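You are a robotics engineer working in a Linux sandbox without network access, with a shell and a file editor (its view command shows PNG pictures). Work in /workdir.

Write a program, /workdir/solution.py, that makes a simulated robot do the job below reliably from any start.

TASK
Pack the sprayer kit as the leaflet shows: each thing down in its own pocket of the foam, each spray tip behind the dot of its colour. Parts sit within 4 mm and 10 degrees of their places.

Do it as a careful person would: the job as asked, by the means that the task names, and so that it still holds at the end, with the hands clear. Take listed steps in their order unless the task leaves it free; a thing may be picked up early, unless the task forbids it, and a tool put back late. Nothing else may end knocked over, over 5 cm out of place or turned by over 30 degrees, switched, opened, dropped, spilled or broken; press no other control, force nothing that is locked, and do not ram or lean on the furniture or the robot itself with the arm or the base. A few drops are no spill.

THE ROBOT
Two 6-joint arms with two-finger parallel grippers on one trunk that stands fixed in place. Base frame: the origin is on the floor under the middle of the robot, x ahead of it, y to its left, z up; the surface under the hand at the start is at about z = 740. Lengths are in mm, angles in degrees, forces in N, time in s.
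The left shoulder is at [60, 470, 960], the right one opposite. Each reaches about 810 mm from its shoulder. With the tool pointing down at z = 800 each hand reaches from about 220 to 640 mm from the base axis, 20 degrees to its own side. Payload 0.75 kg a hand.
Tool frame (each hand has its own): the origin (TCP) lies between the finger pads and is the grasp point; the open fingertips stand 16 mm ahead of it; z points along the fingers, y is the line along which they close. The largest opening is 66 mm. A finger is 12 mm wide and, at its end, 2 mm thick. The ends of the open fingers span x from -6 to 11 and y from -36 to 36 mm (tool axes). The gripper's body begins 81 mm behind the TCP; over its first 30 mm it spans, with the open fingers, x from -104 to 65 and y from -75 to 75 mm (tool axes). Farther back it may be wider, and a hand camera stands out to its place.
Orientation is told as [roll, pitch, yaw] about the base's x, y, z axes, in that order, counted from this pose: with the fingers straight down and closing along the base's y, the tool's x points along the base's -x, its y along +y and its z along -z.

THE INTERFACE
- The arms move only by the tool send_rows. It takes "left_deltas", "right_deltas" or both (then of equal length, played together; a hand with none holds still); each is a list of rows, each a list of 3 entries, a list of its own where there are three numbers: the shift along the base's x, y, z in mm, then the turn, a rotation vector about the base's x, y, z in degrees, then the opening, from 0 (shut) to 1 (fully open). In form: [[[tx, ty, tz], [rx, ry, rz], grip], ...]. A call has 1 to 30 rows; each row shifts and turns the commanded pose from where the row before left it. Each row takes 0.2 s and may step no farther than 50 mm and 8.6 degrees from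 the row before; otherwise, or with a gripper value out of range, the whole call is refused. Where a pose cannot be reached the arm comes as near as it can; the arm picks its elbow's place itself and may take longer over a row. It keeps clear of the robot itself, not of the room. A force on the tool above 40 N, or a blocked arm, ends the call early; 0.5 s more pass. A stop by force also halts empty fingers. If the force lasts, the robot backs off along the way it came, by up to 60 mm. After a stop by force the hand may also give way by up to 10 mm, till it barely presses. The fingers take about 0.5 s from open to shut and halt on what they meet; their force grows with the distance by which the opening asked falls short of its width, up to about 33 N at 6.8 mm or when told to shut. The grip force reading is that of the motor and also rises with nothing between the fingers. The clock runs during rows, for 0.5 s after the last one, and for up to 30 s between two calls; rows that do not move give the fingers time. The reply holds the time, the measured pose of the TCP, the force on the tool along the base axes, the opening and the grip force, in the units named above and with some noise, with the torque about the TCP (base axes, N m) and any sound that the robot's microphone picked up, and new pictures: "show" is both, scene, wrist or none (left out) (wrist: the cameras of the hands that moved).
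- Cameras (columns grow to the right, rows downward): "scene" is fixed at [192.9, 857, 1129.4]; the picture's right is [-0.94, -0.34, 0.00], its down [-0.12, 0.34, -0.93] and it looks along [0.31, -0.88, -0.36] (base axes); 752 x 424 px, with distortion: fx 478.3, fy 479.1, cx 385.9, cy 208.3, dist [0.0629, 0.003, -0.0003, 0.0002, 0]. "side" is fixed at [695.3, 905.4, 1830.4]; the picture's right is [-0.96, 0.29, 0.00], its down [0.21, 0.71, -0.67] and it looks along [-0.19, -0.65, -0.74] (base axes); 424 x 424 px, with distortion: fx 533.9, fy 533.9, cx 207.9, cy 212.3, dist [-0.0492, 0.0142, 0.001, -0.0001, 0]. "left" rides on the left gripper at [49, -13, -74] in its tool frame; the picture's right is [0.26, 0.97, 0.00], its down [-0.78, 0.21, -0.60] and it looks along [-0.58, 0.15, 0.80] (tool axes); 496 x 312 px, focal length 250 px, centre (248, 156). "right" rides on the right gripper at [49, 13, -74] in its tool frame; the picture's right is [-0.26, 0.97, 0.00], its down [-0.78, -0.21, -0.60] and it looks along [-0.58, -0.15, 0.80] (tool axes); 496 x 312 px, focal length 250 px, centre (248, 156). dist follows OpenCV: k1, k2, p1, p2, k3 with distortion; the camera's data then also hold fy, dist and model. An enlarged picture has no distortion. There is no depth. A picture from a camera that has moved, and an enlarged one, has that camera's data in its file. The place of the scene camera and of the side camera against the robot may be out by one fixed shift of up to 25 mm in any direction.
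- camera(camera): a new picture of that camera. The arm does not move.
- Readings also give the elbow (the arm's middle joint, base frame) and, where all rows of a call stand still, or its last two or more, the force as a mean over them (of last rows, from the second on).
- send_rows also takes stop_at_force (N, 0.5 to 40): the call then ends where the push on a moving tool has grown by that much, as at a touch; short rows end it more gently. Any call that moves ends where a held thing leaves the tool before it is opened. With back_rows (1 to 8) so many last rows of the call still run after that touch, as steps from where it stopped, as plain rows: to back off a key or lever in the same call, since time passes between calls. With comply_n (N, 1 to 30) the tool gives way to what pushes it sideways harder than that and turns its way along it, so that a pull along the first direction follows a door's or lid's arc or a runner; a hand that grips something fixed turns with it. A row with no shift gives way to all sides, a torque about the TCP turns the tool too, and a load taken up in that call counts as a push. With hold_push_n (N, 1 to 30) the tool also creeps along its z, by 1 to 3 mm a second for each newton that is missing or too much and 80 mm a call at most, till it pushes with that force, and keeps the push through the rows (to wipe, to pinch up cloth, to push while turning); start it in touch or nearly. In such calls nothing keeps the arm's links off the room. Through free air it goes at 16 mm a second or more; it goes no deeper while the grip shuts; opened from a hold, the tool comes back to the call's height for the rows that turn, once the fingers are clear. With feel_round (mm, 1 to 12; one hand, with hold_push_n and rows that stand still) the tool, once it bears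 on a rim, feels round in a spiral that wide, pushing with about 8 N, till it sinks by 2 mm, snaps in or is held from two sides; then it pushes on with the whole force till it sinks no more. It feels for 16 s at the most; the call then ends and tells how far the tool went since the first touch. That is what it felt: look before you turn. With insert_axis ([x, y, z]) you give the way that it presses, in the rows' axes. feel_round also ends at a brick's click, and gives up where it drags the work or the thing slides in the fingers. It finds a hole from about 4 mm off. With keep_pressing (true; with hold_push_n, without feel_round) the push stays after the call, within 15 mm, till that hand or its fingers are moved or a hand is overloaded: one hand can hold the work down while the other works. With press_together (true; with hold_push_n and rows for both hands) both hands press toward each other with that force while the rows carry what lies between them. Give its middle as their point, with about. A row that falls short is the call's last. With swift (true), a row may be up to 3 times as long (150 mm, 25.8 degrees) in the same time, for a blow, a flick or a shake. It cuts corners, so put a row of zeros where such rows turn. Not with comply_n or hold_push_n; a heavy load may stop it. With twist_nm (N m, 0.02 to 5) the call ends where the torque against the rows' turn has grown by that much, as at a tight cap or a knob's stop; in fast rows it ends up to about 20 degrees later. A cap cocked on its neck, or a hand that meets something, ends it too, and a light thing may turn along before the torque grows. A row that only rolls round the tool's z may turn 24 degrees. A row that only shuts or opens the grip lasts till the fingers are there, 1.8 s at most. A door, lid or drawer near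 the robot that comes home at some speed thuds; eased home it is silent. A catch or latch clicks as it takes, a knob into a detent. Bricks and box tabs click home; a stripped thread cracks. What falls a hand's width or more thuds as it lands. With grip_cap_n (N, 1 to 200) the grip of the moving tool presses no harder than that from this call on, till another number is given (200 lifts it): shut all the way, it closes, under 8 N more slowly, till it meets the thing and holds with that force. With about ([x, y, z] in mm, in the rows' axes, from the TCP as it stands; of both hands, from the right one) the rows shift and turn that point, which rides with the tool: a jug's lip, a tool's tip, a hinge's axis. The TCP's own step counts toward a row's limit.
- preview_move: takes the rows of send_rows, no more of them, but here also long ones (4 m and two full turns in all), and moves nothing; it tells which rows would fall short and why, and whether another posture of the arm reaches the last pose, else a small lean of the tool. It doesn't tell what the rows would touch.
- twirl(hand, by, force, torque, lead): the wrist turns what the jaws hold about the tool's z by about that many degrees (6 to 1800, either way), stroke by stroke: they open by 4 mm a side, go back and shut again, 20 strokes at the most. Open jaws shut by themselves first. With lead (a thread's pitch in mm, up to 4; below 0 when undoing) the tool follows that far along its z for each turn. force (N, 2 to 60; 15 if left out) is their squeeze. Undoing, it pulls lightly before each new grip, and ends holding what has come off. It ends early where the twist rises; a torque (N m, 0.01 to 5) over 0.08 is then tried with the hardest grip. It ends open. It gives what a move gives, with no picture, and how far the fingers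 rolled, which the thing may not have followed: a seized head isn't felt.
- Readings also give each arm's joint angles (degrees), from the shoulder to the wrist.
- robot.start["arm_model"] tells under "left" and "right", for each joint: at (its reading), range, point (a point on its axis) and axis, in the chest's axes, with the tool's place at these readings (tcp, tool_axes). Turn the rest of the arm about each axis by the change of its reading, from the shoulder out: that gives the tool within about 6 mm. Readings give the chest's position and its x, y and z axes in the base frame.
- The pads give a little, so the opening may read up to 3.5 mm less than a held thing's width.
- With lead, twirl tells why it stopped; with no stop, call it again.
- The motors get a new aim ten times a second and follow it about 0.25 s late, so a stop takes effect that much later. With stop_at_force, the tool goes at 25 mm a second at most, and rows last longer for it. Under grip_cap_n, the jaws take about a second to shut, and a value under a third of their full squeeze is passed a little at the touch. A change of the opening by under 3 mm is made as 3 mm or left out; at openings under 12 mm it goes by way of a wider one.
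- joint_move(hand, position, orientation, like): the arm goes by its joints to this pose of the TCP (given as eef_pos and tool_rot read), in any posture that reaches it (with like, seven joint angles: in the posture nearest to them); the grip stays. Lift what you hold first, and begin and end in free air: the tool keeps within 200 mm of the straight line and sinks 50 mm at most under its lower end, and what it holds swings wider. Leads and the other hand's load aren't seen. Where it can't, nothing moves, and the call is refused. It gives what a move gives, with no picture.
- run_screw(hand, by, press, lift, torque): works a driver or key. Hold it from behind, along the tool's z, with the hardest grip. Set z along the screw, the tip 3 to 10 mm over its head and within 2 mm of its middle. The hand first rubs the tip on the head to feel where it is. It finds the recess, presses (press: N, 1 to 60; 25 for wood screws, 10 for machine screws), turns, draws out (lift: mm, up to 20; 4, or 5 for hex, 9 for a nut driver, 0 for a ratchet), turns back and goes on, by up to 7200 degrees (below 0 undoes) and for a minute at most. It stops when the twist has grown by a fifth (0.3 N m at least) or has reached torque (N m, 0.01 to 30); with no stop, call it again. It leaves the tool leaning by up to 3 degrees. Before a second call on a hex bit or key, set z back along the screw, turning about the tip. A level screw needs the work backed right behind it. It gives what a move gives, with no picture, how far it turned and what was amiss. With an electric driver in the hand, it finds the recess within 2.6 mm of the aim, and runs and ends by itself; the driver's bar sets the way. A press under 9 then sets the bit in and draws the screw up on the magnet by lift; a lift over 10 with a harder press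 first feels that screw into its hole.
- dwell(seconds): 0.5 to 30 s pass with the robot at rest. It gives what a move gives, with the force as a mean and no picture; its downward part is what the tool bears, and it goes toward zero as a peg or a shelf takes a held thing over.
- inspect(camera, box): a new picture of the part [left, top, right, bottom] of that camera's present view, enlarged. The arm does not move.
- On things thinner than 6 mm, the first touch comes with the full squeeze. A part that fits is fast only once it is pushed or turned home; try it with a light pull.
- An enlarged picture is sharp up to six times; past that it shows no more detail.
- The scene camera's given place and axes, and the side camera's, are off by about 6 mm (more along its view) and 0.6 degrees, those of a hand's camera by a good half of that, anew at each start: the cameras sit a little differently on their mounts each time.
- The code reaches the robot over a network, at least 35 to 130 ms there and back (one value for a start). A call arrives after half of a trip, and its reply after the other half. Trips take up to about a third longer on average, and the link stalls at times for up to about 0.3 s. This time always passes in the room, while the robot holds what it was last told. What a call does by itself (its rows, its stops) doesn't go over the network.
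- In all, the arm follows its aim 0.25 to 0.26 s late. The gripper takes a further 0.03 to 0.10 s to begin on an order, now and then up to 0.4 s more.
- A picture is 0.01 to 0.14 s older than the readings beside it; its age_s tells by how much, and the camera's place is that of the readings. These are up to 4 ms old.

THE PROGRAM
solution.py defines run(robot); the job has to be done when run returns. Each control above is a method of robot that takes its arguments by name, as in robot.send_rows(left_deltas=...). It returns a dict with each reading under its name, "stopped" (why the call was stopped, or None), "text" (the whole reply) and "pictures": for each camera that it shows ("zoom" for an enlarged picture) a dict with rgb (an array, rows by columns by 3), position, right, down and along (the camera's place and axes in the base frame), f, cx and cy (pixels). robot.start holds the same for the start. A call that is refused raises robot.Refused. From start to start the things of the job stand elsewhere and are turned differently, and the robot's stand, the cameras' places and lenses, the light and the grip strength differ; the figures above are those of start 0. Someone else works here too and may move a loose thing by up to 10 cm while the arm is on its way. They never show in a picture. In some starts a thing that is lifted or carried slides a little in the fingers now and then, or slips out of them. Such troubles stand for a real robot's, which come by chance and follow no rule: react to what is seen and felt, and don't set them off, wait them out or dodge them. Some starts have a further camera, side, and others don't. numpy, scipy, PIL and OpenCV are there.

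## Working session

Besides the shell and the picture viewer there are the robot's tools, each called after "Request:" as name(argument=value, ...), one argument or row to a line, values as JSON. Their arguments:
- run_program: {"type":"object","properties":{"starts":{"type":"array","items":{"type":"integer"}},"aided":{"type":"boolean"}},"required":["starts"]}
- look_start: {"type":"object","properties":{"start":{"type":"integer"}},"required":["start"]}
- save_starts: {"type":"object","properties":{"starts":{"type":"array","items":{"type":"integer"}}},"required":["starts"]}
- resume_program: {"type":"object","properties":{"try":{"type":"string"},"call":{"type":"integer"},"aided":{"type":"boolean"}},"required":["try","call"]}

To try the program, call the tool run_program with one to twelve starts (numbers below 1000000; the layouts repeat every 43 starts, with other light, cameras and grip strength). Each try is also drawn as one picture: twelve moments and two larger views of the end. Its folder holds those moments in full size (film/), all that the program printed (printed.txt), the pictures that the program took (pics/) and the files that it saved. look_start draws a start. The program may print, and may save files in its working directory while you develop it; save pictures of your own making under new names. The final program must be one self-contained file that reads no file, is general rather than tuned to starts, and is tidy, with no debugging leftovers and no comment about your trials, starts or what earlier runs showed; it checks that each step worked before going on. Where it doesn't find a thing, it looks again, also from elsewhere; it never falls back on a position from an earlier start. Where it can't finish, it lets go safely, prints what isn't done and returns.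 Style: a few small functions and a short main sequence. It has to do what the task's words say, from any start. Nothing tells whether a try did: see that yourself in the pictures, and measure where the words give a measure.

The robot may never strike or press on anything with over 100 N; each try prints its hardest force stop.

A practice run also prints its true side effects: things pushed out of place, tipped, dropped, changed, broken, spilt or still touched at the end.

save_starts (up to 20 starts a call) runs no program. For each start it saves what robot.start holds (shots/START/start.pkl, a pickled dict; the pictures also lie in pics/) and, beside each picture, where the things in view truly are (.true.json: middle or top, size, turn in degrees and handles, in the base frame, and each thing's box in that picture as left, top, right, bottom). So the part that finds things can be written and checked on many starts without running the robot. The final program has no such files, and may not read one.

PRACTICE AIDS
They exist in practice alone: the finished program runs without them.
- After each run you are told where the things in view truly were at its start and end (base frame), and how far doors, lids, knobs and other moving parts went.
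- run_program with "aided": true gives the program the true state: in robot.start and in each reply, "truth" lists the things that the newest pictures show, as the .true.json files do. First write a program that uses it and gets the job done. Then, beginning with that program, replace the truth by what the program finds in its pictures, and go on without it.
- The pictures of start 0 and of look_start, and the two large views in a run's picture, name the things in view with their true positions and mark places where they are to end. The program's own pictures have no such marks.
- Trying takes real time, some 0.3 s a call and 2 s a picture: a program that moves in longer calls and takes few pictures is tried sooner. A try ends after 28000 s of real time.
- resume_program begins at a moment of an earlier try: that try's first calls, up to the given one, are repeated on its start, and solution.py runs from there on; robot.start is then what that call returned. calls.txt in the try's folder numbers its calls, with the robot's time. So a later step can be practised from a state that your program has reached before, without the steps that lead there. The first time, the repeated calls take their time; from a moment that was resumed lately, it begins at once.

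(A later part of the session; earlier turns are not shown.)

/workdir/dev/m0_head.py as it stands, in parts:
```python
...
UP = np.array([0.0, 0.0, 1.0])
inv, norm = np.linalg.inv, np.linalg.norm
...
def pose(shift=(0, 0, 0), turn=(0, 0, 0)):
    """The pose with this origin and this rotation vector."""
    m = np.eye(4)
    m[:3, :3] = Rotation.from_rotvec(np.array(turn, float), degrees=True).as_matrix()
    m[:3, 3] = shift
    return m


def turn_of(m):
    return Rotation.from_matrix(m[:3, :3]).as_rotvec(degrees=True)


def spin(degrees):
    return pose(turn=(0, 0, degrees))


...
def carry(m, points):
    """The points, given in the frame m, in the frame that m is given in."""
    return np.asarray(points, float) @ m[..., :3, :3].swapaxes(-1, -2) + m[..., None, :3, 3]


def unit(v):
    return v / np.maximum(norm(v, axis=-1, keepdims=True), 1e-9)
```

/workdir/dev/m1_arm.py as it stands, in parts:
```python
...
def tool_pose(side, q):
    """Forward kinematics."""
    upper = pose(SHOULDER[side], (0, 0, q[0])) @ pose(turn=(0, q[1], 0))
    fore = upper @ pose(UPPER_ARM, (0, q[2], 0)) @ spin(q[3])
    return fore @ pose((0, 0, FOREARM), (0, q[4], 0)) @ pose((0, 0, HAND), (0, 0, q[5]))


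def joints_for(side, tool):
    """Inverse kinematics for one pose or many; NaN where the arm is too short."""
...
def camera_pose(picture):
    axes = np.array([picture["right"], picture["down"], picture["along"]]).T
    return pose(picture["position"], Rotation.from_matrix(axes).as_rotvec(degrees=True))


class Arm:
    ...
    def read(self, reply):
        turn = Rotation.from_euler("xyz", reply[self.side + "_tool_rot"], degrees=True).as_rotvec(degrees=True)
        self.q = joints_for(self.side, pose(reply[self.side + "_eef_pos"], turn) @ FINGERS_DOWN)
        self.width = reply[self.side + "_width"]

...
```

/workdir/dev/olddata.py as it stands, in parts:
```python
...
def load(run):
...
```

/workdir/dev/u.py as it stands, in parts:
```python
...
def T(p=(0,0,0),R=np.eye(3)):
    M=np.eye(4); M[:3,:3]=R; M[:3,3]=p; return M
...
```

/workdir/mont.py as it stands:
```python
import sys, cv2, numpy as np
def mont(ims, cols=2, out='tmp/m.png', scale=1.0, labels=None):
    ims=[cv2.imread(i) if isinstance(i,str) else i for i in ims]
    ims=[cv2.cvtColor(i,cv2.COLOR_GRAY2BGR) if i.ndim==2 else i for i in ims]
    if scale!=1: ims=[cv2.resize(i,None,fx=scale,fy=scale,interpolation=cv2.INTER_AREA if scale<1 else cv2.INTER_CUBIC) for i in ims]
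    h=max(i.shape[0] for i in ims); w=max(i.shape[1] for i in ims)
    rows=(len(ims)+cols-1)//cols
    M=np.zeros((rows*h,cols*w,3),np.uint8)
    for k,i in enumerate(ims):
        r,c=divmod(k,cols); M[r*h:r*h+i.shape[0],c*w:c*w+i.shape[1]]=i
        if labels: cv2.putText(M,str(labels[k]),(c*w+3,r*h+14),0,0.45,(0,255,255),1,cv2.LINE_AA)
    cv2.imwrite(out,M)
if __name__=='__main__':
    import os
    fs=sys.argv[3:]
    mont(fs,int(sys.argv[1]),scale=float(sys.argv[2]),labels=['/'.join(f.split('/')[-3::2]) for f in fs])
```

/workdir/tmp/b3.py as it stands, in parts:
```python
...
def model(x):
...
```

View /workdir/tmp/m.png

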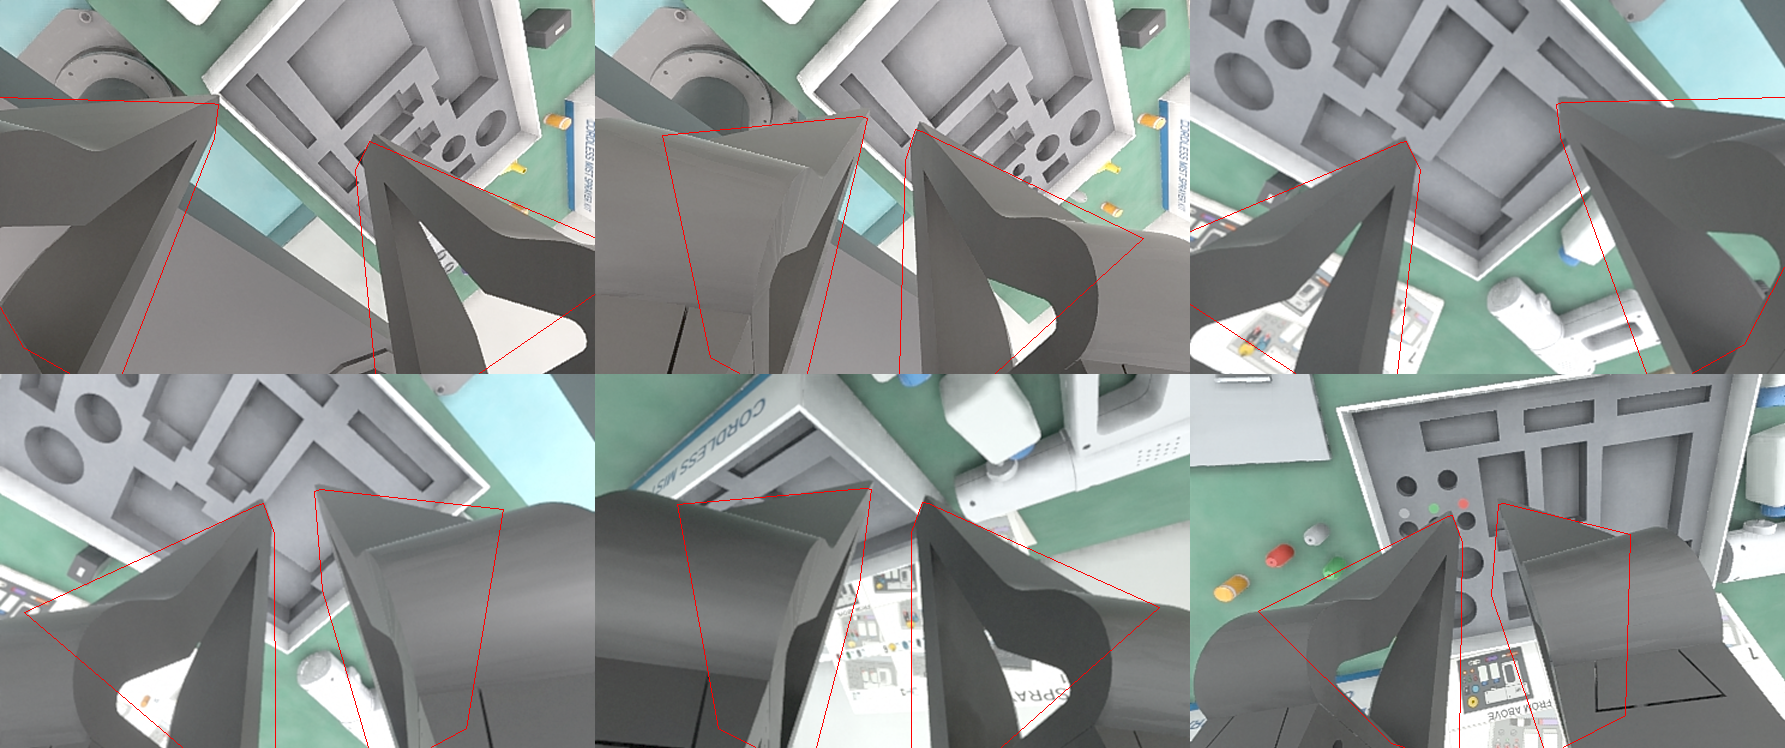

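```bash
cd /workdir && cat > dev/m2_shapes.py <<'E'

# ---------------------------------------------------------------- shapes

# Weights on red, green and blue whose sum drops from a thing of that colour to what lies around it.
CONTRAST = {"red": (1, -1, 0), "orange": (1, -0.3, -0.7), "yellow": (0.8, 0.2, -1), "green": (0, 0.9, -1.5),
            "blue": (-0.6, -0.4, 1), "purple": (0.5, -1, 0.5), "white": (0.9, -0.8, 0.5), "grey": (0.9, -1, 0.5),
            "black": (0.4, -1.2, 0.3), "light": (0.33, 0.34, 0.33), "dark": (-0.33, -0.34, -0.33)}


class Solid:
    """A convex body of one colour."""

    def __init__(self, colour, points):
        hull = ConvexHull(points)
        self.colour, self.points = colour, hull.points[hull.vertices]
        self.planes = np.unique(hull.equations.round(4), axis=0)

    def entry(self, eye, points, margin=0.0):
        """Where the rays from the eye (0) through the points (1) enter the body; infinite if they miss it."""
        rate = (points - eye) @ self.planes[:, :3].T
        with np.errstate(divide="ignore", invalid="ignore"):
            t = (margin - self.planes[:, 3] - self.planes[:, :3] @ eye) / rate
        enter, leave = np.where(rate < 0, t, 0).max(1), np.where(rate >= 0, t, np.inf).min(1)
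        return np.where(enter < leave, enter, np.inf)


class Mark:
    """The outline of a flat patch, anticlockwise as seen from the side that it faces."""

    def __init__(self, colour, points, facing=UP):
        self.colour, self.points, self.facing = colour, np.array(points, float), np.array(facing, float)


def ring(radius, z, x=0.0, y=0.0, n=40):
    a = np.arange(n) * 2 * np.pi / n
    return np.c_[x + radius * np.cos(a), y + radius * np.sin(a), np.full(n, z)]


def lathe(*profile):
    """Points of a body of revolution about z, from (radius, z) pairs."""
    return np.vstack([ring(r, z) for r, z in profile])


def rectangle(x0, x1, y0, y1, z):
    return np.array([(x0, y0, z), (x1, y0, z), (x1, y1, z), (x0, y1, z)], float)


def block(x0, x1, y0, y1, z0, z1, round_by=0.0):
    """Points of a box with rounded edges."""
    low, high = np.array([x0, y0, z0]) + round_by, np.array([x1, y1, z1]) - round_by
    ways = unit(np.array(list(itertools.product((1e-6, 1), repeat=3))[1:]))
    return np.vstack([np.where(np.array(s) > 0, high, low) + round_by * ways * s
                      for s in itertools.product((-1, 1), repeat=3)])


def along_x(points, z):
    """Lay a shape down so that its z axis runs along x at this height."""
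    return carry(pose((0, 0, z), (0, 90, 0)), points)


def sample(outline, spacing):
    """Points along a closed outline, and its direction at each."""
    edges = np.roll(outline, -1, 0) - outline
    lengths = norm(edges, axis=1)
    ends = np.cumsum(lengths)
    at = np.arange(spacing / 2, ends[-1], min(spacing, ends[-1] / 10))
    i = np.searchsorted(ends, at)
    return outline[i] + edges[i] * (1 - (ends[i] - at) / lengths[i])[:, None], unit(edges[i])


FINGER = Solid("black", np.vstack([rectangle(-w, w, inner, outer, z) for w, inner, outer, z in (
    (6, 0, 2.5, 16.5), (24, 2.5, 21, -40), (28, 3, 24, -50), (20, 3, 25, -81))]))


def fingers(tool, opening):
    """The two fingers, as (pose, solid) pairs."""
    return [(tool @ spin(a) @ pose((0, opening / 2, 0)), FINGER) for a in (0, 180)]

E
cat > dev/m4_vision.py <<'E'

# ---------------------------------------------------------------- fitting shapes to pictures

class View:
    """A picture from a hand's camera. Its pose follows the arm's latest calibration."""

    def __init__(self, arm, picture):
        self.arm, self.opening = arm, arm.width
        self.rgb = cv2.GaussianBlur(picture["rgb"].astype(np.float32), (0, 0), 0.7)
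        self.size = np.array(self.rgb.shape[1::-1])
        self.focal, self.middle = picture["f"], np.array([picture["cx"], picture["cy"]]) - 0.5
        self.q = joints_for(arm.side, camera_pose(picture) @ inv(arm.mount))

    @property
    def tool(self):
        return tool_pose(self.arm.side, self.q + self.arm.offsets)

    @property
    def camera(self):
        return self.tool @ self.arm.lens

    def project(self, seen):
        """Pixels of points given in the camera's frame."""
        return seen[..., :2] / np.maximum(seen[..., 2:], 1) * self.focal + self.middle

    def colours(self, pixels):
        pixels = pixels.astype(np.float32)
        return cv2.remap(self.rgb, pixels[..., 0], pixels[..., 1], cv2.INTER_LINEAR, borderMode=cv2.BORDER_REPLICATE)


def visible_edges(model, at, view, others):
    """Points on the model's silhouette and marks that the view can show: (points, directions, contrasts)."""
    to_camera = inv(view.camera) @ at
    eye, found = inv(to_camera)[:3, 3], []
    for shape in model.solids + model.marks:
        if isinstance(shape, Mark):
            if unit(eye - shape.points.mean(0)) @ shape.facing < 0.2:
                continue
            outline = shape.points
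        else:
            pixels = view.project(carry(to_camera, shape.points)).astype(np.float32)
            outline = shape.points[cv2.convexHull(pixels, clockwise=True, returnPoints=False)[:, 0]]
        points, ways = sample(outline, model.spacing)
        keep = np.ones(len(points), bool)
        for solid in model.solids:
            if isinstance(shape, Mark):
                keep &= solid.entry(eye, points, -0.5) > 1
            elif solid is not shape:
                keep &= solid.entry(eye, points, 0.3) > (1e9 if solid.colour == shape.colour else 1)
        found.append(np.c_[points, ways, np.tile(CONTRAST[shape.colour], (len(points), 1))][keep])
    found = np.vstack(found + [np.zeros((0, 9))])
    seen = carry(to_camera, found[:, :3])
    pixels = view.project(seen)
    found = found[(seen[:, 2] > 20) & (pixels > 3).all(1) & (pixels < view.size - 4).all(1)]
    for (place, solid), depth in [(f, 1e9) for f in fingers(view.tool, view.opening)] + [(o, 1) for o in others]:
        to_solid = inv(place) @ at
        found = found[solid.entry(carry(to_solid, [eye])[0], carry(to_solid, found[:, :3]), 0.8) > depth]
    return found[:, :3], found[:, 3:6], found[:, 6:]


def match_edges(model, at, view, others, reach):
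    """Look across each visible edge, as far as reach, for its step in colour.

    Gives the edge points and, for each, the plane through the camera in which the step lies."""
    points, ways, contrasts = visible_edges(model, at, view, others)
    if not len(points):
        return points, np.zeros((0, 4)), np.zeros(0)
    camera = view.camera
    seen = carry(inv(camera) @ at, points)
    pixels = view.project(seen)
    along = unit(view.project(carry(inv(camera) @ at, points + 0.1 * ways)) - pixels)
    out = along[:, ::-1] * [-1, 1]
    pixel = seen[:, 2] / view.focal
    span = np.maximum(reach / pixel, 2)[:, None]
    steps = np.arange(-int(span.max()) - 3, int(span.max()) + 4)
    line = pixels[:, None] + steps[:, None] * out[:, None]
    profile = sum(view.colours(line + side * along[:, None]) for side in (-1.5, 0, 1.5)) / 3
    level = (profile * contrasts[:, None]).sum(2)
    drop = (level[:, :-4] + level[:, 1:-3] - level[:, 3:-1] - level[:, 4:]) / 2
    slope = norm(profile[:, 1:-3] - profile[:, 3:-1], axis=2)
    strength = np.sqrt(np.maximum(drop, 0) * slope)
    steps, rows = steps[2:-2], np.arange(len(points))
    best = np.clip((np.minimum(strength, 40 + strength / 4) * np.maximum(1.5 - 0.5 * (steps / span) ** 2, 0)
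                    * (abs(steps) <= span)).argmax(1), 1, len(steps) - 2)
    a, b, c = (strength[rows, best + k] for k in (-1, 0, 1))
    hit = pixels + out * (steps[best] + np.clip(0.5 * (a - c) / np.minimum(a - 2 * b + c, -1e-6), -1, 1))[:, None]
    ray = np.c_[(hit - view.middle) / view.focal, np.ones(len(hit))]
    normal = unit(np.cross(ray, np.c_[along, np.zeros(len(hit))])) @ camera[:3, :3].T
    planes = np.c_[normal, -normal @ camera[:3, 3]]
    planes[b < 4] = np.nan
    return points, planes, pixel


class Fit:
    """The pose at which a model's edges agree best with some views.

    slack tells how far the guess may be out (three shifts, three turns, along axes and about the pivot).
    quality is the share of the visible edge points that lie on an edge in the pictures, count their number."""

    def __init__(self, model, guess, views, slack, reaches, others=(), axes=None, pivot=None):
        frame = np.eye(4) if axes is None else axes.copy()
        frame[:3, 3] = carry(guess, [model.middle])[0] if pivot is None else pivot
        change, prior = np.zeros(6), np.diag(1 / np.square(slack))
        self.pose = guess
        for reach in reaches:
            points, planes, pixel = map(np.concatenate, zip(*(
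                match_edges(model, self.pose, view, others, reach) for view in views)))
            seen, ok = len(points), np.isfinite(planes[:, 0])
            points, planes, blur = points[ok], planes[ok], np.hypot(0.12, 0.4 * pixel[ok])
            for tolerance in reach / np.array([2, 3, 4, 5]):
                placed = carry(self.pose, points)
                miss = (placed * planes[:, :3]).sum(1) + planes[:, 3]
                normal = planes[:, :3] @ frame[:3, :3]
                slopes = np.c_[normal, np.radians(np.cross(carry(inv(frame), placed) - change[:3], normal))]
                weight = 1 / (1 + (miss / np.maximum(tolerance, 2 * blur)) ** 2) ** 2 / blur ** 2
                weighted = slopes.T * weight * min(1, 40 / max(len(miss), 1))
                self.certainty = weighted @ slopes
                change -= np.linalg.solve(self.certainty + prior, weighted @ miss + prior @ change)
                self.pose = frame @ pose(change[:3], change[3:]) @ inv(frame) @ guess
        self.count = int((abs(miss) < 3 * blur).sum())
        self.quality, self.change = self.count / max(seen, 20), change

E
cat > dev/fitshape.py <<'E'
exec(open('dev/olddata.py').read())
for m in('m2_shapes','m4_vision'): exec(open(f'dev/{m}.py').read())
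from mont import mont
class OV(View):
    def __init__(s,g,p):
        s.opening=g['w']; s.rgb=cv2.GaussianBlur(p['rgb'].astype(np.float32),(0,0),.7); s.size=np.array([496,312]); s.focal=p['f']; s.middle=np.array([p['cx'],p['cy']])-.5; s._t=g['tool']; s._c=g['cam']
    tool=property(lambda s:s._t); camera=property(lambda s:s._c)
class M:
    def __init__(s,solids,marks=(),spacing=1.5): s.solids=list(solids); s.marks=list(marks); s.spacing=spacing; p=np.vstack([a.points for a in solids]); s.middle=(p.min(0)+p.max(0))/2
def draw(model,at,v,others=(),reach=None):
    im=v.rgb[...,::-1].astype(np.uint8).copy(); pts,_,_=visible_edges(model,at,v,others)
    for q in v.project(carry(inv(v.camera)@at,pts)): cv2.circle(im,tuple((q*16).astype(int)),14,(255,0,255),-1,cv2.LINE_AA,4)
    return im
def fitshape(make,p0,at,views,sig=2.,free=(3,3,1,.01,.01,5)):
    p=np.array(p0,float); at=Fit(make(p),at,views,free,(8,5,3,2)).pose
    def ev(p,reach,ats):
        m=make(p); c=0
        for v,a in zip(views,ats):
            pts,pl,px=match_edges(m,a,v,(),reach); miss=(carry(a,pts)*pl[:,:3]).sum(1)+pl[:,3]; miss=np.nan_to_num(miss,nan=9); yield pts,miss,px
    for it,reach in enumerate((2,1.5,1,1,.7,.7)):
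        m=make(p); at=Fit(m,at,views,(3,3,.3,free[3],free[4],5),(2,1)).pose
        ats=[Fit(m,at,[v],(.4,.4,.2,.1,.1,.2),(1.5,1)).pose for v in views]
        # measured edge pixels stay fixed while the shape varies
        data=[]
        for v,a in zip(views,ats):
            pts,pl,px=match_edges(m,a,v,(),reach); ok=np.isfinite(pl[:,0]); X=carry(a,pts[ok]); pl=pl[ok]; X=X-pl[:,:3]*((X*pl[:,:3]).sum(1)+pl[:,3])[:,None]
            data.append((v.project(carry(inv(v.camera),X)),px[ok]))
        def dist(m):
            R=[]
            for v,a,(q,px) in zip(views,ats,data):
                D=[]
                for sh in m.solids+m.marks:
                    pp=v.project(carry(inv(v.camera)@a,sh.points)).astype(np.float32); pp=cv2.convexHull(pp)
                    D.append([cv2.pointPolygonTest(pp,(float(x),float(y)),True) for x,y in q])
                R.append(np.array(D).reshape(len(D),-1)*px)
            return np.hstack(R)
        D=dist(m); w=abs(D).argmin(0); i=np.arange(D.shape[1]); r=D[w,i]
        J=np.array([(dist(make(p+.05*e))[w,i]-r)/.05 for e in np.eye(len(p))]).T
        W=1/(1+(r/(reach/3))**2)**2; p=p-np.linalg.solve(J.T@(J*W[:,None])+np.eye(len(p))*.3,J.T@(W*r))
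    print(' params',p,'med',np.median(abs(r)).round(3),'pose',at[:3,3],turn_of(at),'q',np.array([Fit(m,a,[v],(.4,.4,.2,.1,.1,.2),(1,)).quality for v,a in zip(views,ats)]))
    return make(p),ats
def screw(x,y,z,r): return Mark('dark',ring(r,z,x,y,16))
if __name__=='__main__':
    L,G,B=load('006'); ims=[]
    def go(name,idx,make,p0,yaw=0,show=(0,2),**k):
        if len(sys.argv)>1 and name not in sys.argv: return
        t=G[idx[0]]['tag']; views=[OV(G[i],G[i]['pics'][-1]) for i in idx]; print(name,t['centre'],t['yaw'])
        m,ats=fitshape(make,p0,pose([*t['centre'][:2],740],(0,0,t['yaw']+yaw)),views,**k)
        for j in show: ims.append(draw(m,ats[j],views[j]))
    tip=lambda c:lambda p:M([Solid(c,lathe((p[0],0),(p[0],p[1]),(p[2],p[3])))],[Mark('light',ring(p[2],p[3])),Mark('dark',ring(p[4],p[3]))],1)
    go('tip',range(71,76),tip('red'),(9,23,5,31,1.7),show=(2,))
    go('tip',range(76,80),tip('green'),(9,23,5,31,1.7),show=(1,))
    go('tip',range(80,85),tip('grey'),(9,23,5,31,1.7),show=(1,))
    go('filter',range(90,95),lambda p:M([Solid('orange',lathe((p[0]-p[1],0),(p[0],p[1]),(p[0],p[2]-p[1]),(p[0]-p[1],p[2])))],[Mark('light',ring(p[0]-p[1],p[2]))],1),(9,1,32),show=(1,))
    go('cup',range(61,66),lambda p:M([Solid('blue',lathe((p[0],0),(p[1],p[2])))],[Mark('light',ring(p[1],p[2])),Mark('dark',ring(p[3],p[2]))]),(18.5,18.5,42,17),show=(1,))
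    go('funnel',range(57,61),lambda p:M([Solid('yellow',lathe((p[0],0),(p[0],p[1]),(p[2],p[3]))),Solid('yellow',lathe((p[2],p[3]),(p[4],p[5])))],[Mark('dark',ring(p[6],p[5]))]),(25,7,5.5,26,4,44,3),show=(2,))
    go('adaptor',range(66,71),lambda p:M([Solid('black',block(-p[0],p[0],-p[1],p[1],0,p[2],p[3]))],[Mark('light',rectangle(-p[4],p[4],-p[5],p[5],p[2]))]),(13,20,42,2,2.5,6),show=(1,))
    go('battery',range(53,57),lambda p:M([Solid('purple',along_x(lathe((p[0]-p[2],-p[1]),(p[0],p[2]-p[1]),(p[0],p[1]-p[2]),(p[0]-p[2],p[1])),p[0]))]),(9,32.5,.8),show=(1,))
    go('brush',range(31,36),lambda p:M([Solid('orange',block(-p[0],p[1],-p[2],p[2],0,p[3],p[4])),Solid('white',block(p[1],p[5],-p[6],p[6],p[7],p[8],p[9]))]),(45,22,6,16,2,45,5,1,15,2),show=(3,))
    go('bottle',range(21,26),lambda p:M([Solid('white',block(-p[0],p[0],-p[1],p[2],0,p[3],p[4])),Solid('blue',carry(pose((0,0,p[3]/2),(-90,0,0)),lathe((p[5],p[2]),(p[5],p[6]))))],spacing=3),(22,49,31,44,4,14,49),show=(3,))
    go('bottle',range(26,31),lambda p:M([Solid('white',block(-p[0],p[0],-p[1],p[2],0,p[3],p[4])),Solid('blue',carry(pose((0,0,p[3]/2),(-90,0,0)),lathe((p[5],p[2]),(p[5],p[6]))))],spacing=3),(22,49,31,44,4,14,49),show=(3,))
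    def hank(p):
        a=np.arange(32)*np.pi/16; se=lambda k,z:np.c_[(p[0]-k)*np.sign(np.cos(a))*abs(np.cos(a))**p[7],(p[1]-k)*np.sign(np.sin(a))*abs(np.sin(a))**p[7],0*a+z]
        return M([Solid('black',np.vstack([se(p[3],0),se(0,p[3]),se(0,p[2]-p[3]),se(p[3],p[2])])),Solid('white',block(-p[4],p[4],-p[5],p[5],0,p[6],1))],[Mark('light',rectangle(-p[4],p[4],-p[5],p[5],p[6]))])
    go('hank',range(36,41),hank,(34,12,18,2,9,12,18,1),show=(0,))
    mont(ims,4,scale=.95)
E
time python dev/fitshape.py
```

```text
006 23 [-1.62  0.57 -0.92  4.4   1.27 -2.93  1.93 -1.62 -7.85 -0.07  0.19 -0.08  1.41  0.2  -0.1  -2.68 -0.64  3.36  1.69 -0.24  0.6  -0.51  0.09  0.16 -2.03 -0.66 -1.4   0.81] [0.33 0.27 0.43 0.73 0.24 0.22]
tip [414.0, -363.0, 755.0] -117.0
 params [ 8.95 23.67  5.05 30.64  1.54] med 0.042 pose [ 415.89 -360.9   739.78] [   0.     0.  -112.2] q [1.   0.99 0.99 0.99 0.95]
tip [581.0, -441.0, 755.0] 126.0
 params [ 8.91 23.6   5.01 30.74  1.55] med 0.047 pose [ 583.17 -437.66  739.26] [ -0.    -0.   119.13] q [1.   0.99 1.   0.95]
tip [458.0, -313.0, 755.0] 3.0
 params [ 8.97 23.84  5.03 30.72  1.55] med 0.037 pose [ 458.77 -310.33  739.97] [0.   0.   3.26] q [1.   0.99 0.97 1.   0.93]
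filter [509.0, -558.0, 756.0] -175.0
 params [ 9.01  0.96 31.99] med 0.035 pose [ 511.82 -554.81  739.06] [  0.    -0.   176.42] q [0.87 0.77 0.89 0.89 0.85]
cup [495.0, -404.0, 761.0] -37.0
 params [18.43 18.56 41.93 16.9 ] med 0.033 pose [ 497.23 -400.89  739.35] [  0.     0.   -32.22] q [0.98 0.92 0.85 0.91 0.94]
funnel [584.0, -537.0, 762.0] -6.0
 params [25.06  7.98  5.98 24.02  4.93 42.84  3.74] med 0.132 pose [ 586.3  -533.49  740.93] [ 0.   -0.   -2.11] q [0.98 0.95 0.66 0.72]
adaptor [423.0, -475.0, 761.0] 108.0
 params [12.86 19.97 42.04  2.83  2.51  6.11] med 0.064 pose [ 426.17 -472.16  738.86] [  0.     0.   108.51] q [0.94 0.91 1.   1.   1.  ]
battery [604.0, -331.0, 749.0] -97.0
 params [ 9.02 32.41  0.92] med 0.03 pose [ 604.6  -327.74  739.47] [ -0.    -0.   -96.78] q [1.   0.99 0.99 0.91]
brush [301.0, 354.0, 748.0] -105.0
 params [45.13 21.73  6.19 16.22  2.72 45.26  5.15  1.25 15.29  1.97] med 0.036 pose [300.55 354.92 739.86] [  -0.      0.   -104.32] q [0.92 0.93 0.97 0.91 0.9 ]
bottle [414.0, 244.0, 762.0] -92.0
 params [22.22 49.62 31.34 44.52  5.88 14.25 48.91] med 0.054 pose [414.63 245.6  739.71] [  0.     0.   -91.59] q [1.   1.   1.   0.98 0.98]
bottle [352.0, 170.0, 762.0] -92.0
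 params [22.11 49.12 31.36 44.26  5.78 14.2  48.9 ] med 0.086 pose [350.8  171.15 739.85] [  0.    -0.   -90.93] q [0.99 0.98 0.98 1.   0.99]
hank [311.0, 227.0, 749.0] -178.0
 params [33.42 11.92 18.12  2.01  9.73 11.97 17.66  0.87] med 0.186 pose [310.9  229.16 740.76] [  -0.     -0.   -176.68] q [0.72 0.71 0.69 0.61 0.47]
real	0m13.012s
user	0m12.602s
sys	0m0.252s
```

View /workdir/tmp/m.png

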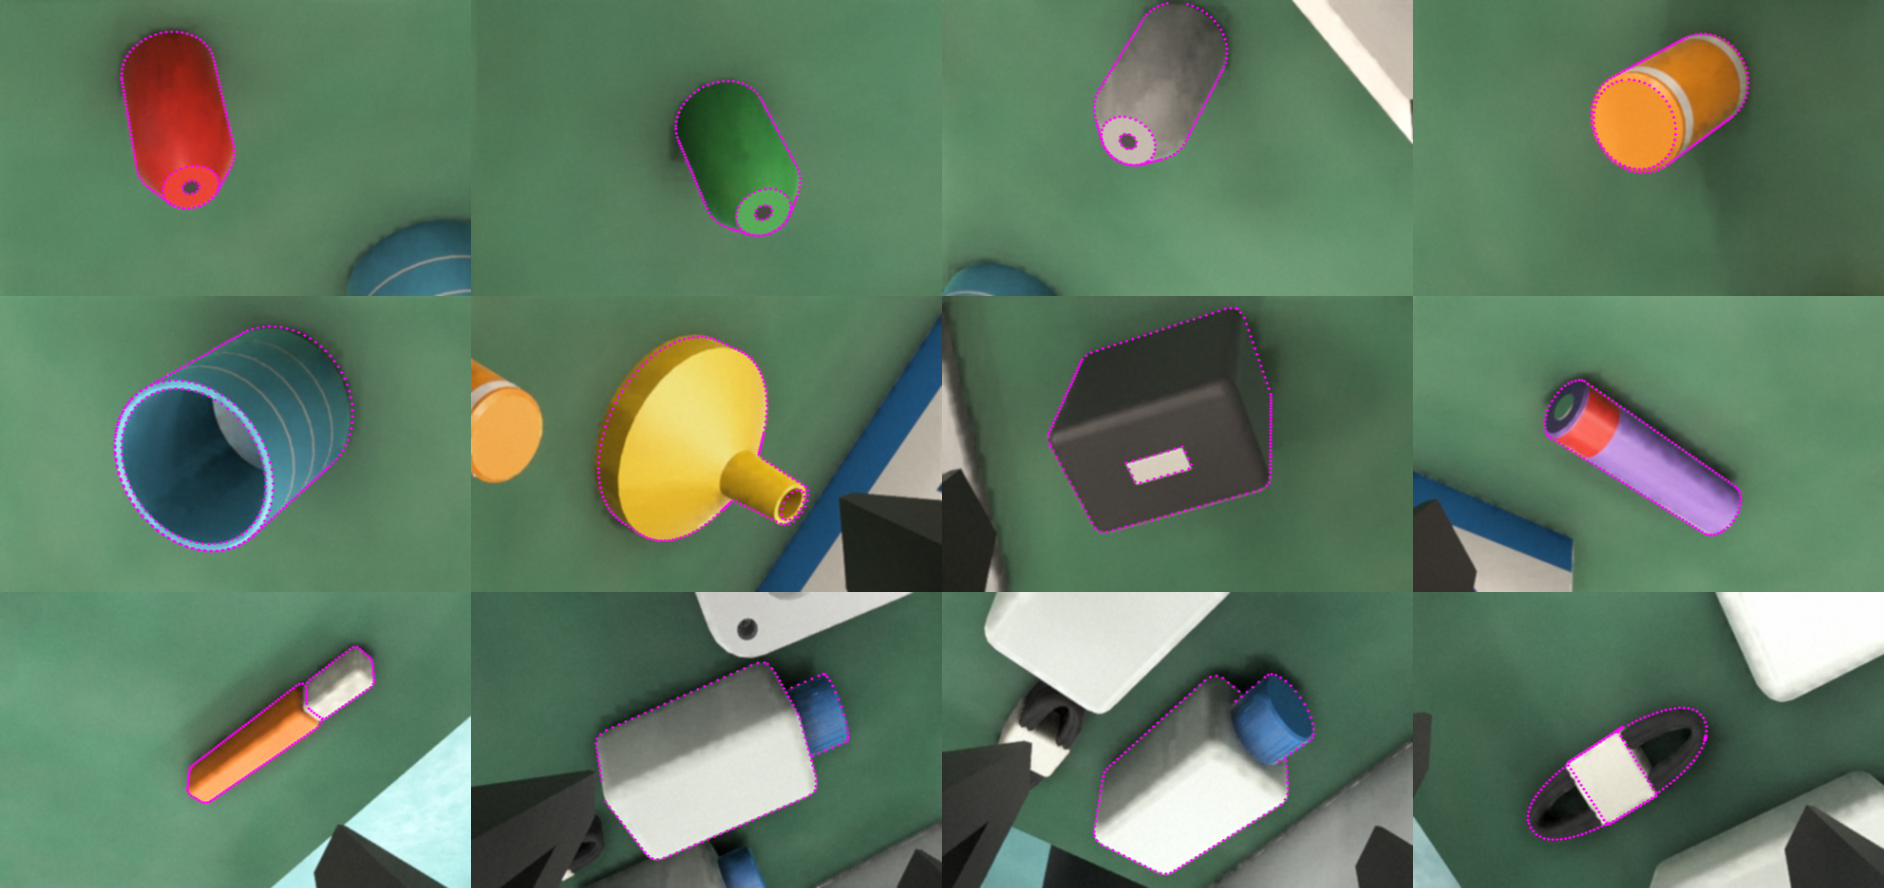

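```bash
cd /workdir; ls; ls dev; cat dev/m0_head.py dev/m1_arm.py
```

```text
dev
mont.py
pics
runs
shots
solution.py
start0
tmp
base0.py
boxfit.py
e1.py
e2.py
e3.py
e4.py
e5.py
e6.py
e7.py
e8.py
e9.py
fitshape.py
m0_head.py
m1_arm.py
m2_shapes.py
m4_vision.py
olddata.py
t1.py
truth.py
u.py
"""Pack the sprayer kit as its leaflet shows. Lengths are in mm, angles in degrees."""
import itertools

import cv2
import numpy as np
from scipy.ndimage import map_coordinates
from scipy.optimize import least_squares
from scipy.spatial import ConvexHull
from scipy.spatial.transform import Rotation

TABLE = 740.0
UP = np.array([0.0, 0.0, 1.0])
inv, norm = np.linalg.inv, np.linalg.norm


class Trouble(Exception):
    """A step did not work."""


# ---------------------------------------------------------------- poses, as 4 x 4 matrices

def pose(shift=(0, 0, 0), turn=(0, 0, 0)):
    """The pose with this origin and this rotation vector."""
    m = np.eye(4)
    m[:3, :3] = Rotation.from_rotvec(np.array(turn, float), degrees=True).as_matrix()
    m[:3, 3] = shift
    return m


def turn_of(m):
    return Rotation.from_matrix(m[:3, :3]).as_rotvec(degrees=True)


def spin(degrees):
    return pose(turn=(0, 0, degrees))


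def raised(m, height):
    return pose((0, 0, height)) @ m


def carry(m, points):
    """The points, given in the frame m, in the frame that m is given in."""
    return np.asarray(points, float) @ m[..., :3, :3].swapaxes(-1, -2) + m[..., None, :3, 3]


def unit(v):
    return v / np.maximum(norm(v, axis=-1, keepdims=True), 1e-9)


# ---------------------------------------------------------------- the arms

SHOULDER = {"left": np.array([60.0, 470, 960]), "right": np.array([60.0, -470, 960])}
UPPER_ARM, FOREARM, HAND = np.array([60.0, 0, 300]), 300.0, 199.7
FINGERS_DOWN = pose(turn=(0, 180, 0))
OPEN = 66.0


def tool_pose(side, q):
    """Forward kinematics."""
    upper = pose(SHOULDER[side], (0, 0, q[0])) @ pose(turn=(0, q[1], 0))
    fore = upper @ pose(UPPER_ARM, (0, q[2], 0)) @ spin(q[3])
    return fore @ pose((0, 0, FOREARM), (0, q[4], 0)) @ pose((0, 0, HAND), (0, 0, q[5]))


def joints_for(side, tool):
    """Inverse kinematics for one pose or many; NaN where the arm is too short."""
    x, y, z = np.moveaxis(tool[..., :3, 3] - HAND * tool[..., :3, 2] - SHOULDER[side], -1, 0)
    a, crook = norm(UPPER_ARM), np.arctan2(UPPER_ARM[0], UPPER_ARM[2])
    with np.errstate(invalid="ignore"):
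        bend = np.arccos((x * x + y * y + z * z - a * a - FOREARM ** 2) / (2 * a * FOREARM))
    waist = np.arctan2(y, x)
    lean = np.arctan2(np.hypot(x, y), z) - np.arctan2(FOREARM * np.sin(bend), a + FOREARM * np.cos(bend))
    c, s, cw, sw = np.cos(lean + bend), np.sin(lean + bend), np.cos(waist), np.sin(waist)
    fore = np.moveaxis(np.array([[c * cw, c * sw, -s], [-sw, cw, 0 * c], [s * cw, s * sw, c]]), (0, 1), (-2, -1))
    w = fore @ tool[..., :3, :3]
    wrist = (np.arctan2(w[..., 1, 2], w[..., 0, 2]), np.arccos(np.clip(w[..., 2, 2], -1, 1)),
             np.arctan2(w[..., 2, 1], -w[..., 2, 0]))
    return np.degrees(np.stack([waist, lean - crook, bend + crook, *wrist], -1))


def camera_pose(picture):
    axes = np.array([picture["right"], picture["down"], picture["along"]]).T
    return pose(picture["position"], Rotation.from_matrix(axes).as_rotvec(degrees=True))


class Arm:
    """One arm under closed-loop control of its joints.

    The motors' aim has to lead each joint by its sag and, while it moves, by its friction.
    The true angles differ from the readings by constant offsets, which calibrate() finds."""

    CLOSE_ENOUGH = np.array([0.04, 0.05, 0.06, 0.15, 0.12, 0.3])

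    def __init__(self, robot, side):
        self.robot, self.side = robot, side
        self.read(robot.start)
        self.mount = inv(tool_pose(side, self.q)) @ camera_pose(robot.start["pictures"][side])
        self.lens = self.mount.copy()
        self.offsets, self.sag, self.friction = np.zeros(6), np.zeros(6), np.zeros(6)
        self.aim, self.opening = self.q.copy(), OPEN

    def read(self, reply):
        turn = Rotation.from_euler("xyz", reply[self.side + "_tool_rot"], degrees=True).as_rotvec(degrees=True)
        self.q = joints_for(self.side, pose(reply[self.side + "_eef_pos"], turn) @ FINGERS_DOWN)
        self.width = reply[self.side + "_width"]

    @property
    def tool(self):
        return tool_pose(self.side, self.q + self.offsets)

    def joints(self, tool):
        return joints_for(self.side, tool) - self.offsets

    def send(self, aims):
        """Play these motor aims, one row each unless the step is too long for one."""
        rows, last = [], tool_pose(self.side, self.aim)
        for aim in aims:
            this = tool_pose(self.side, aim)
            shift, turn = (this - last)[:3, 3], turn_of(this @ inv(last))
            n = int(max(norm(shift) / 48, norm(turn) / 8.4)) + 1
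            rows += [[(shift / n).tolist(), (turn / n).tolist(), self.opening / OPEN]] * n
            last = this
        for first in range(0, len(rows), 30):
            reply = self.robot.send_rows(**{self.side + "_deltas": rows[first:first + 30]})
            self.read(reply)
            if reply["stopped"]:
                self.aim = self.q.copy()
                raise Trouble(f"the {self.side} arm was stopped: {reply['stopped']}")
        self.aim = aims[-1]

    def step(self, target):
        """One smooth move of the joints; what it falls short by corrects the next one."""
        way = target - self.q
        push = np.sign(way) * (abs(way) > self.CLOSE_ENOUGH)
        n = int(np.sqrt(np.max(abs(way) * [1, 1, 1, 0.6, 0.6, 0.4])) * 2.5) + 1
        shares = 0.5 - 0.5 * np.cos(np.minimum(np.arange(1, n + 2) / n, 1) * np.pi)
        self.send(self.q + self.sag + push * self.friction + np.outer(shares, way))
        self.sag += (target - self.q) * np.where(abs(way) > 2, 1, 0.7 * abs(push))

    def learn_friction(self):
        """Come to the same angles from both sides: friction is half of the difference."""
        middle, rests = self.aim, []
        for sign in (1, -1):
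            self.send(middle + sign * np.outer([1, 2, 3, 4, 4, 3, 2, 1.2, 0.6, 0.2, 0, 0], [1, 1, -1, 1, 1, 1]))
            rests.append(self.q)
        self.friction, self.sag = abs(rests[0] - rests[1]) / 2, middle - np.mean(rests, 0)

    def jump(self, q):
        """Let the robot find its own way to these angles; after it, the aim is known exactly."""
        tool = tool_pose(self.side, q)
        angles = Rotation.from_matrix((tool @ FINGERS_DOWN)[:3, :3]).as_euler("xyz", degrees=True)
        self.read(self.robot.joint_move(hand=self.side, position=tool[:3, 3].tolist(), orientation=angles.tolist()))
        self.aim = q
```

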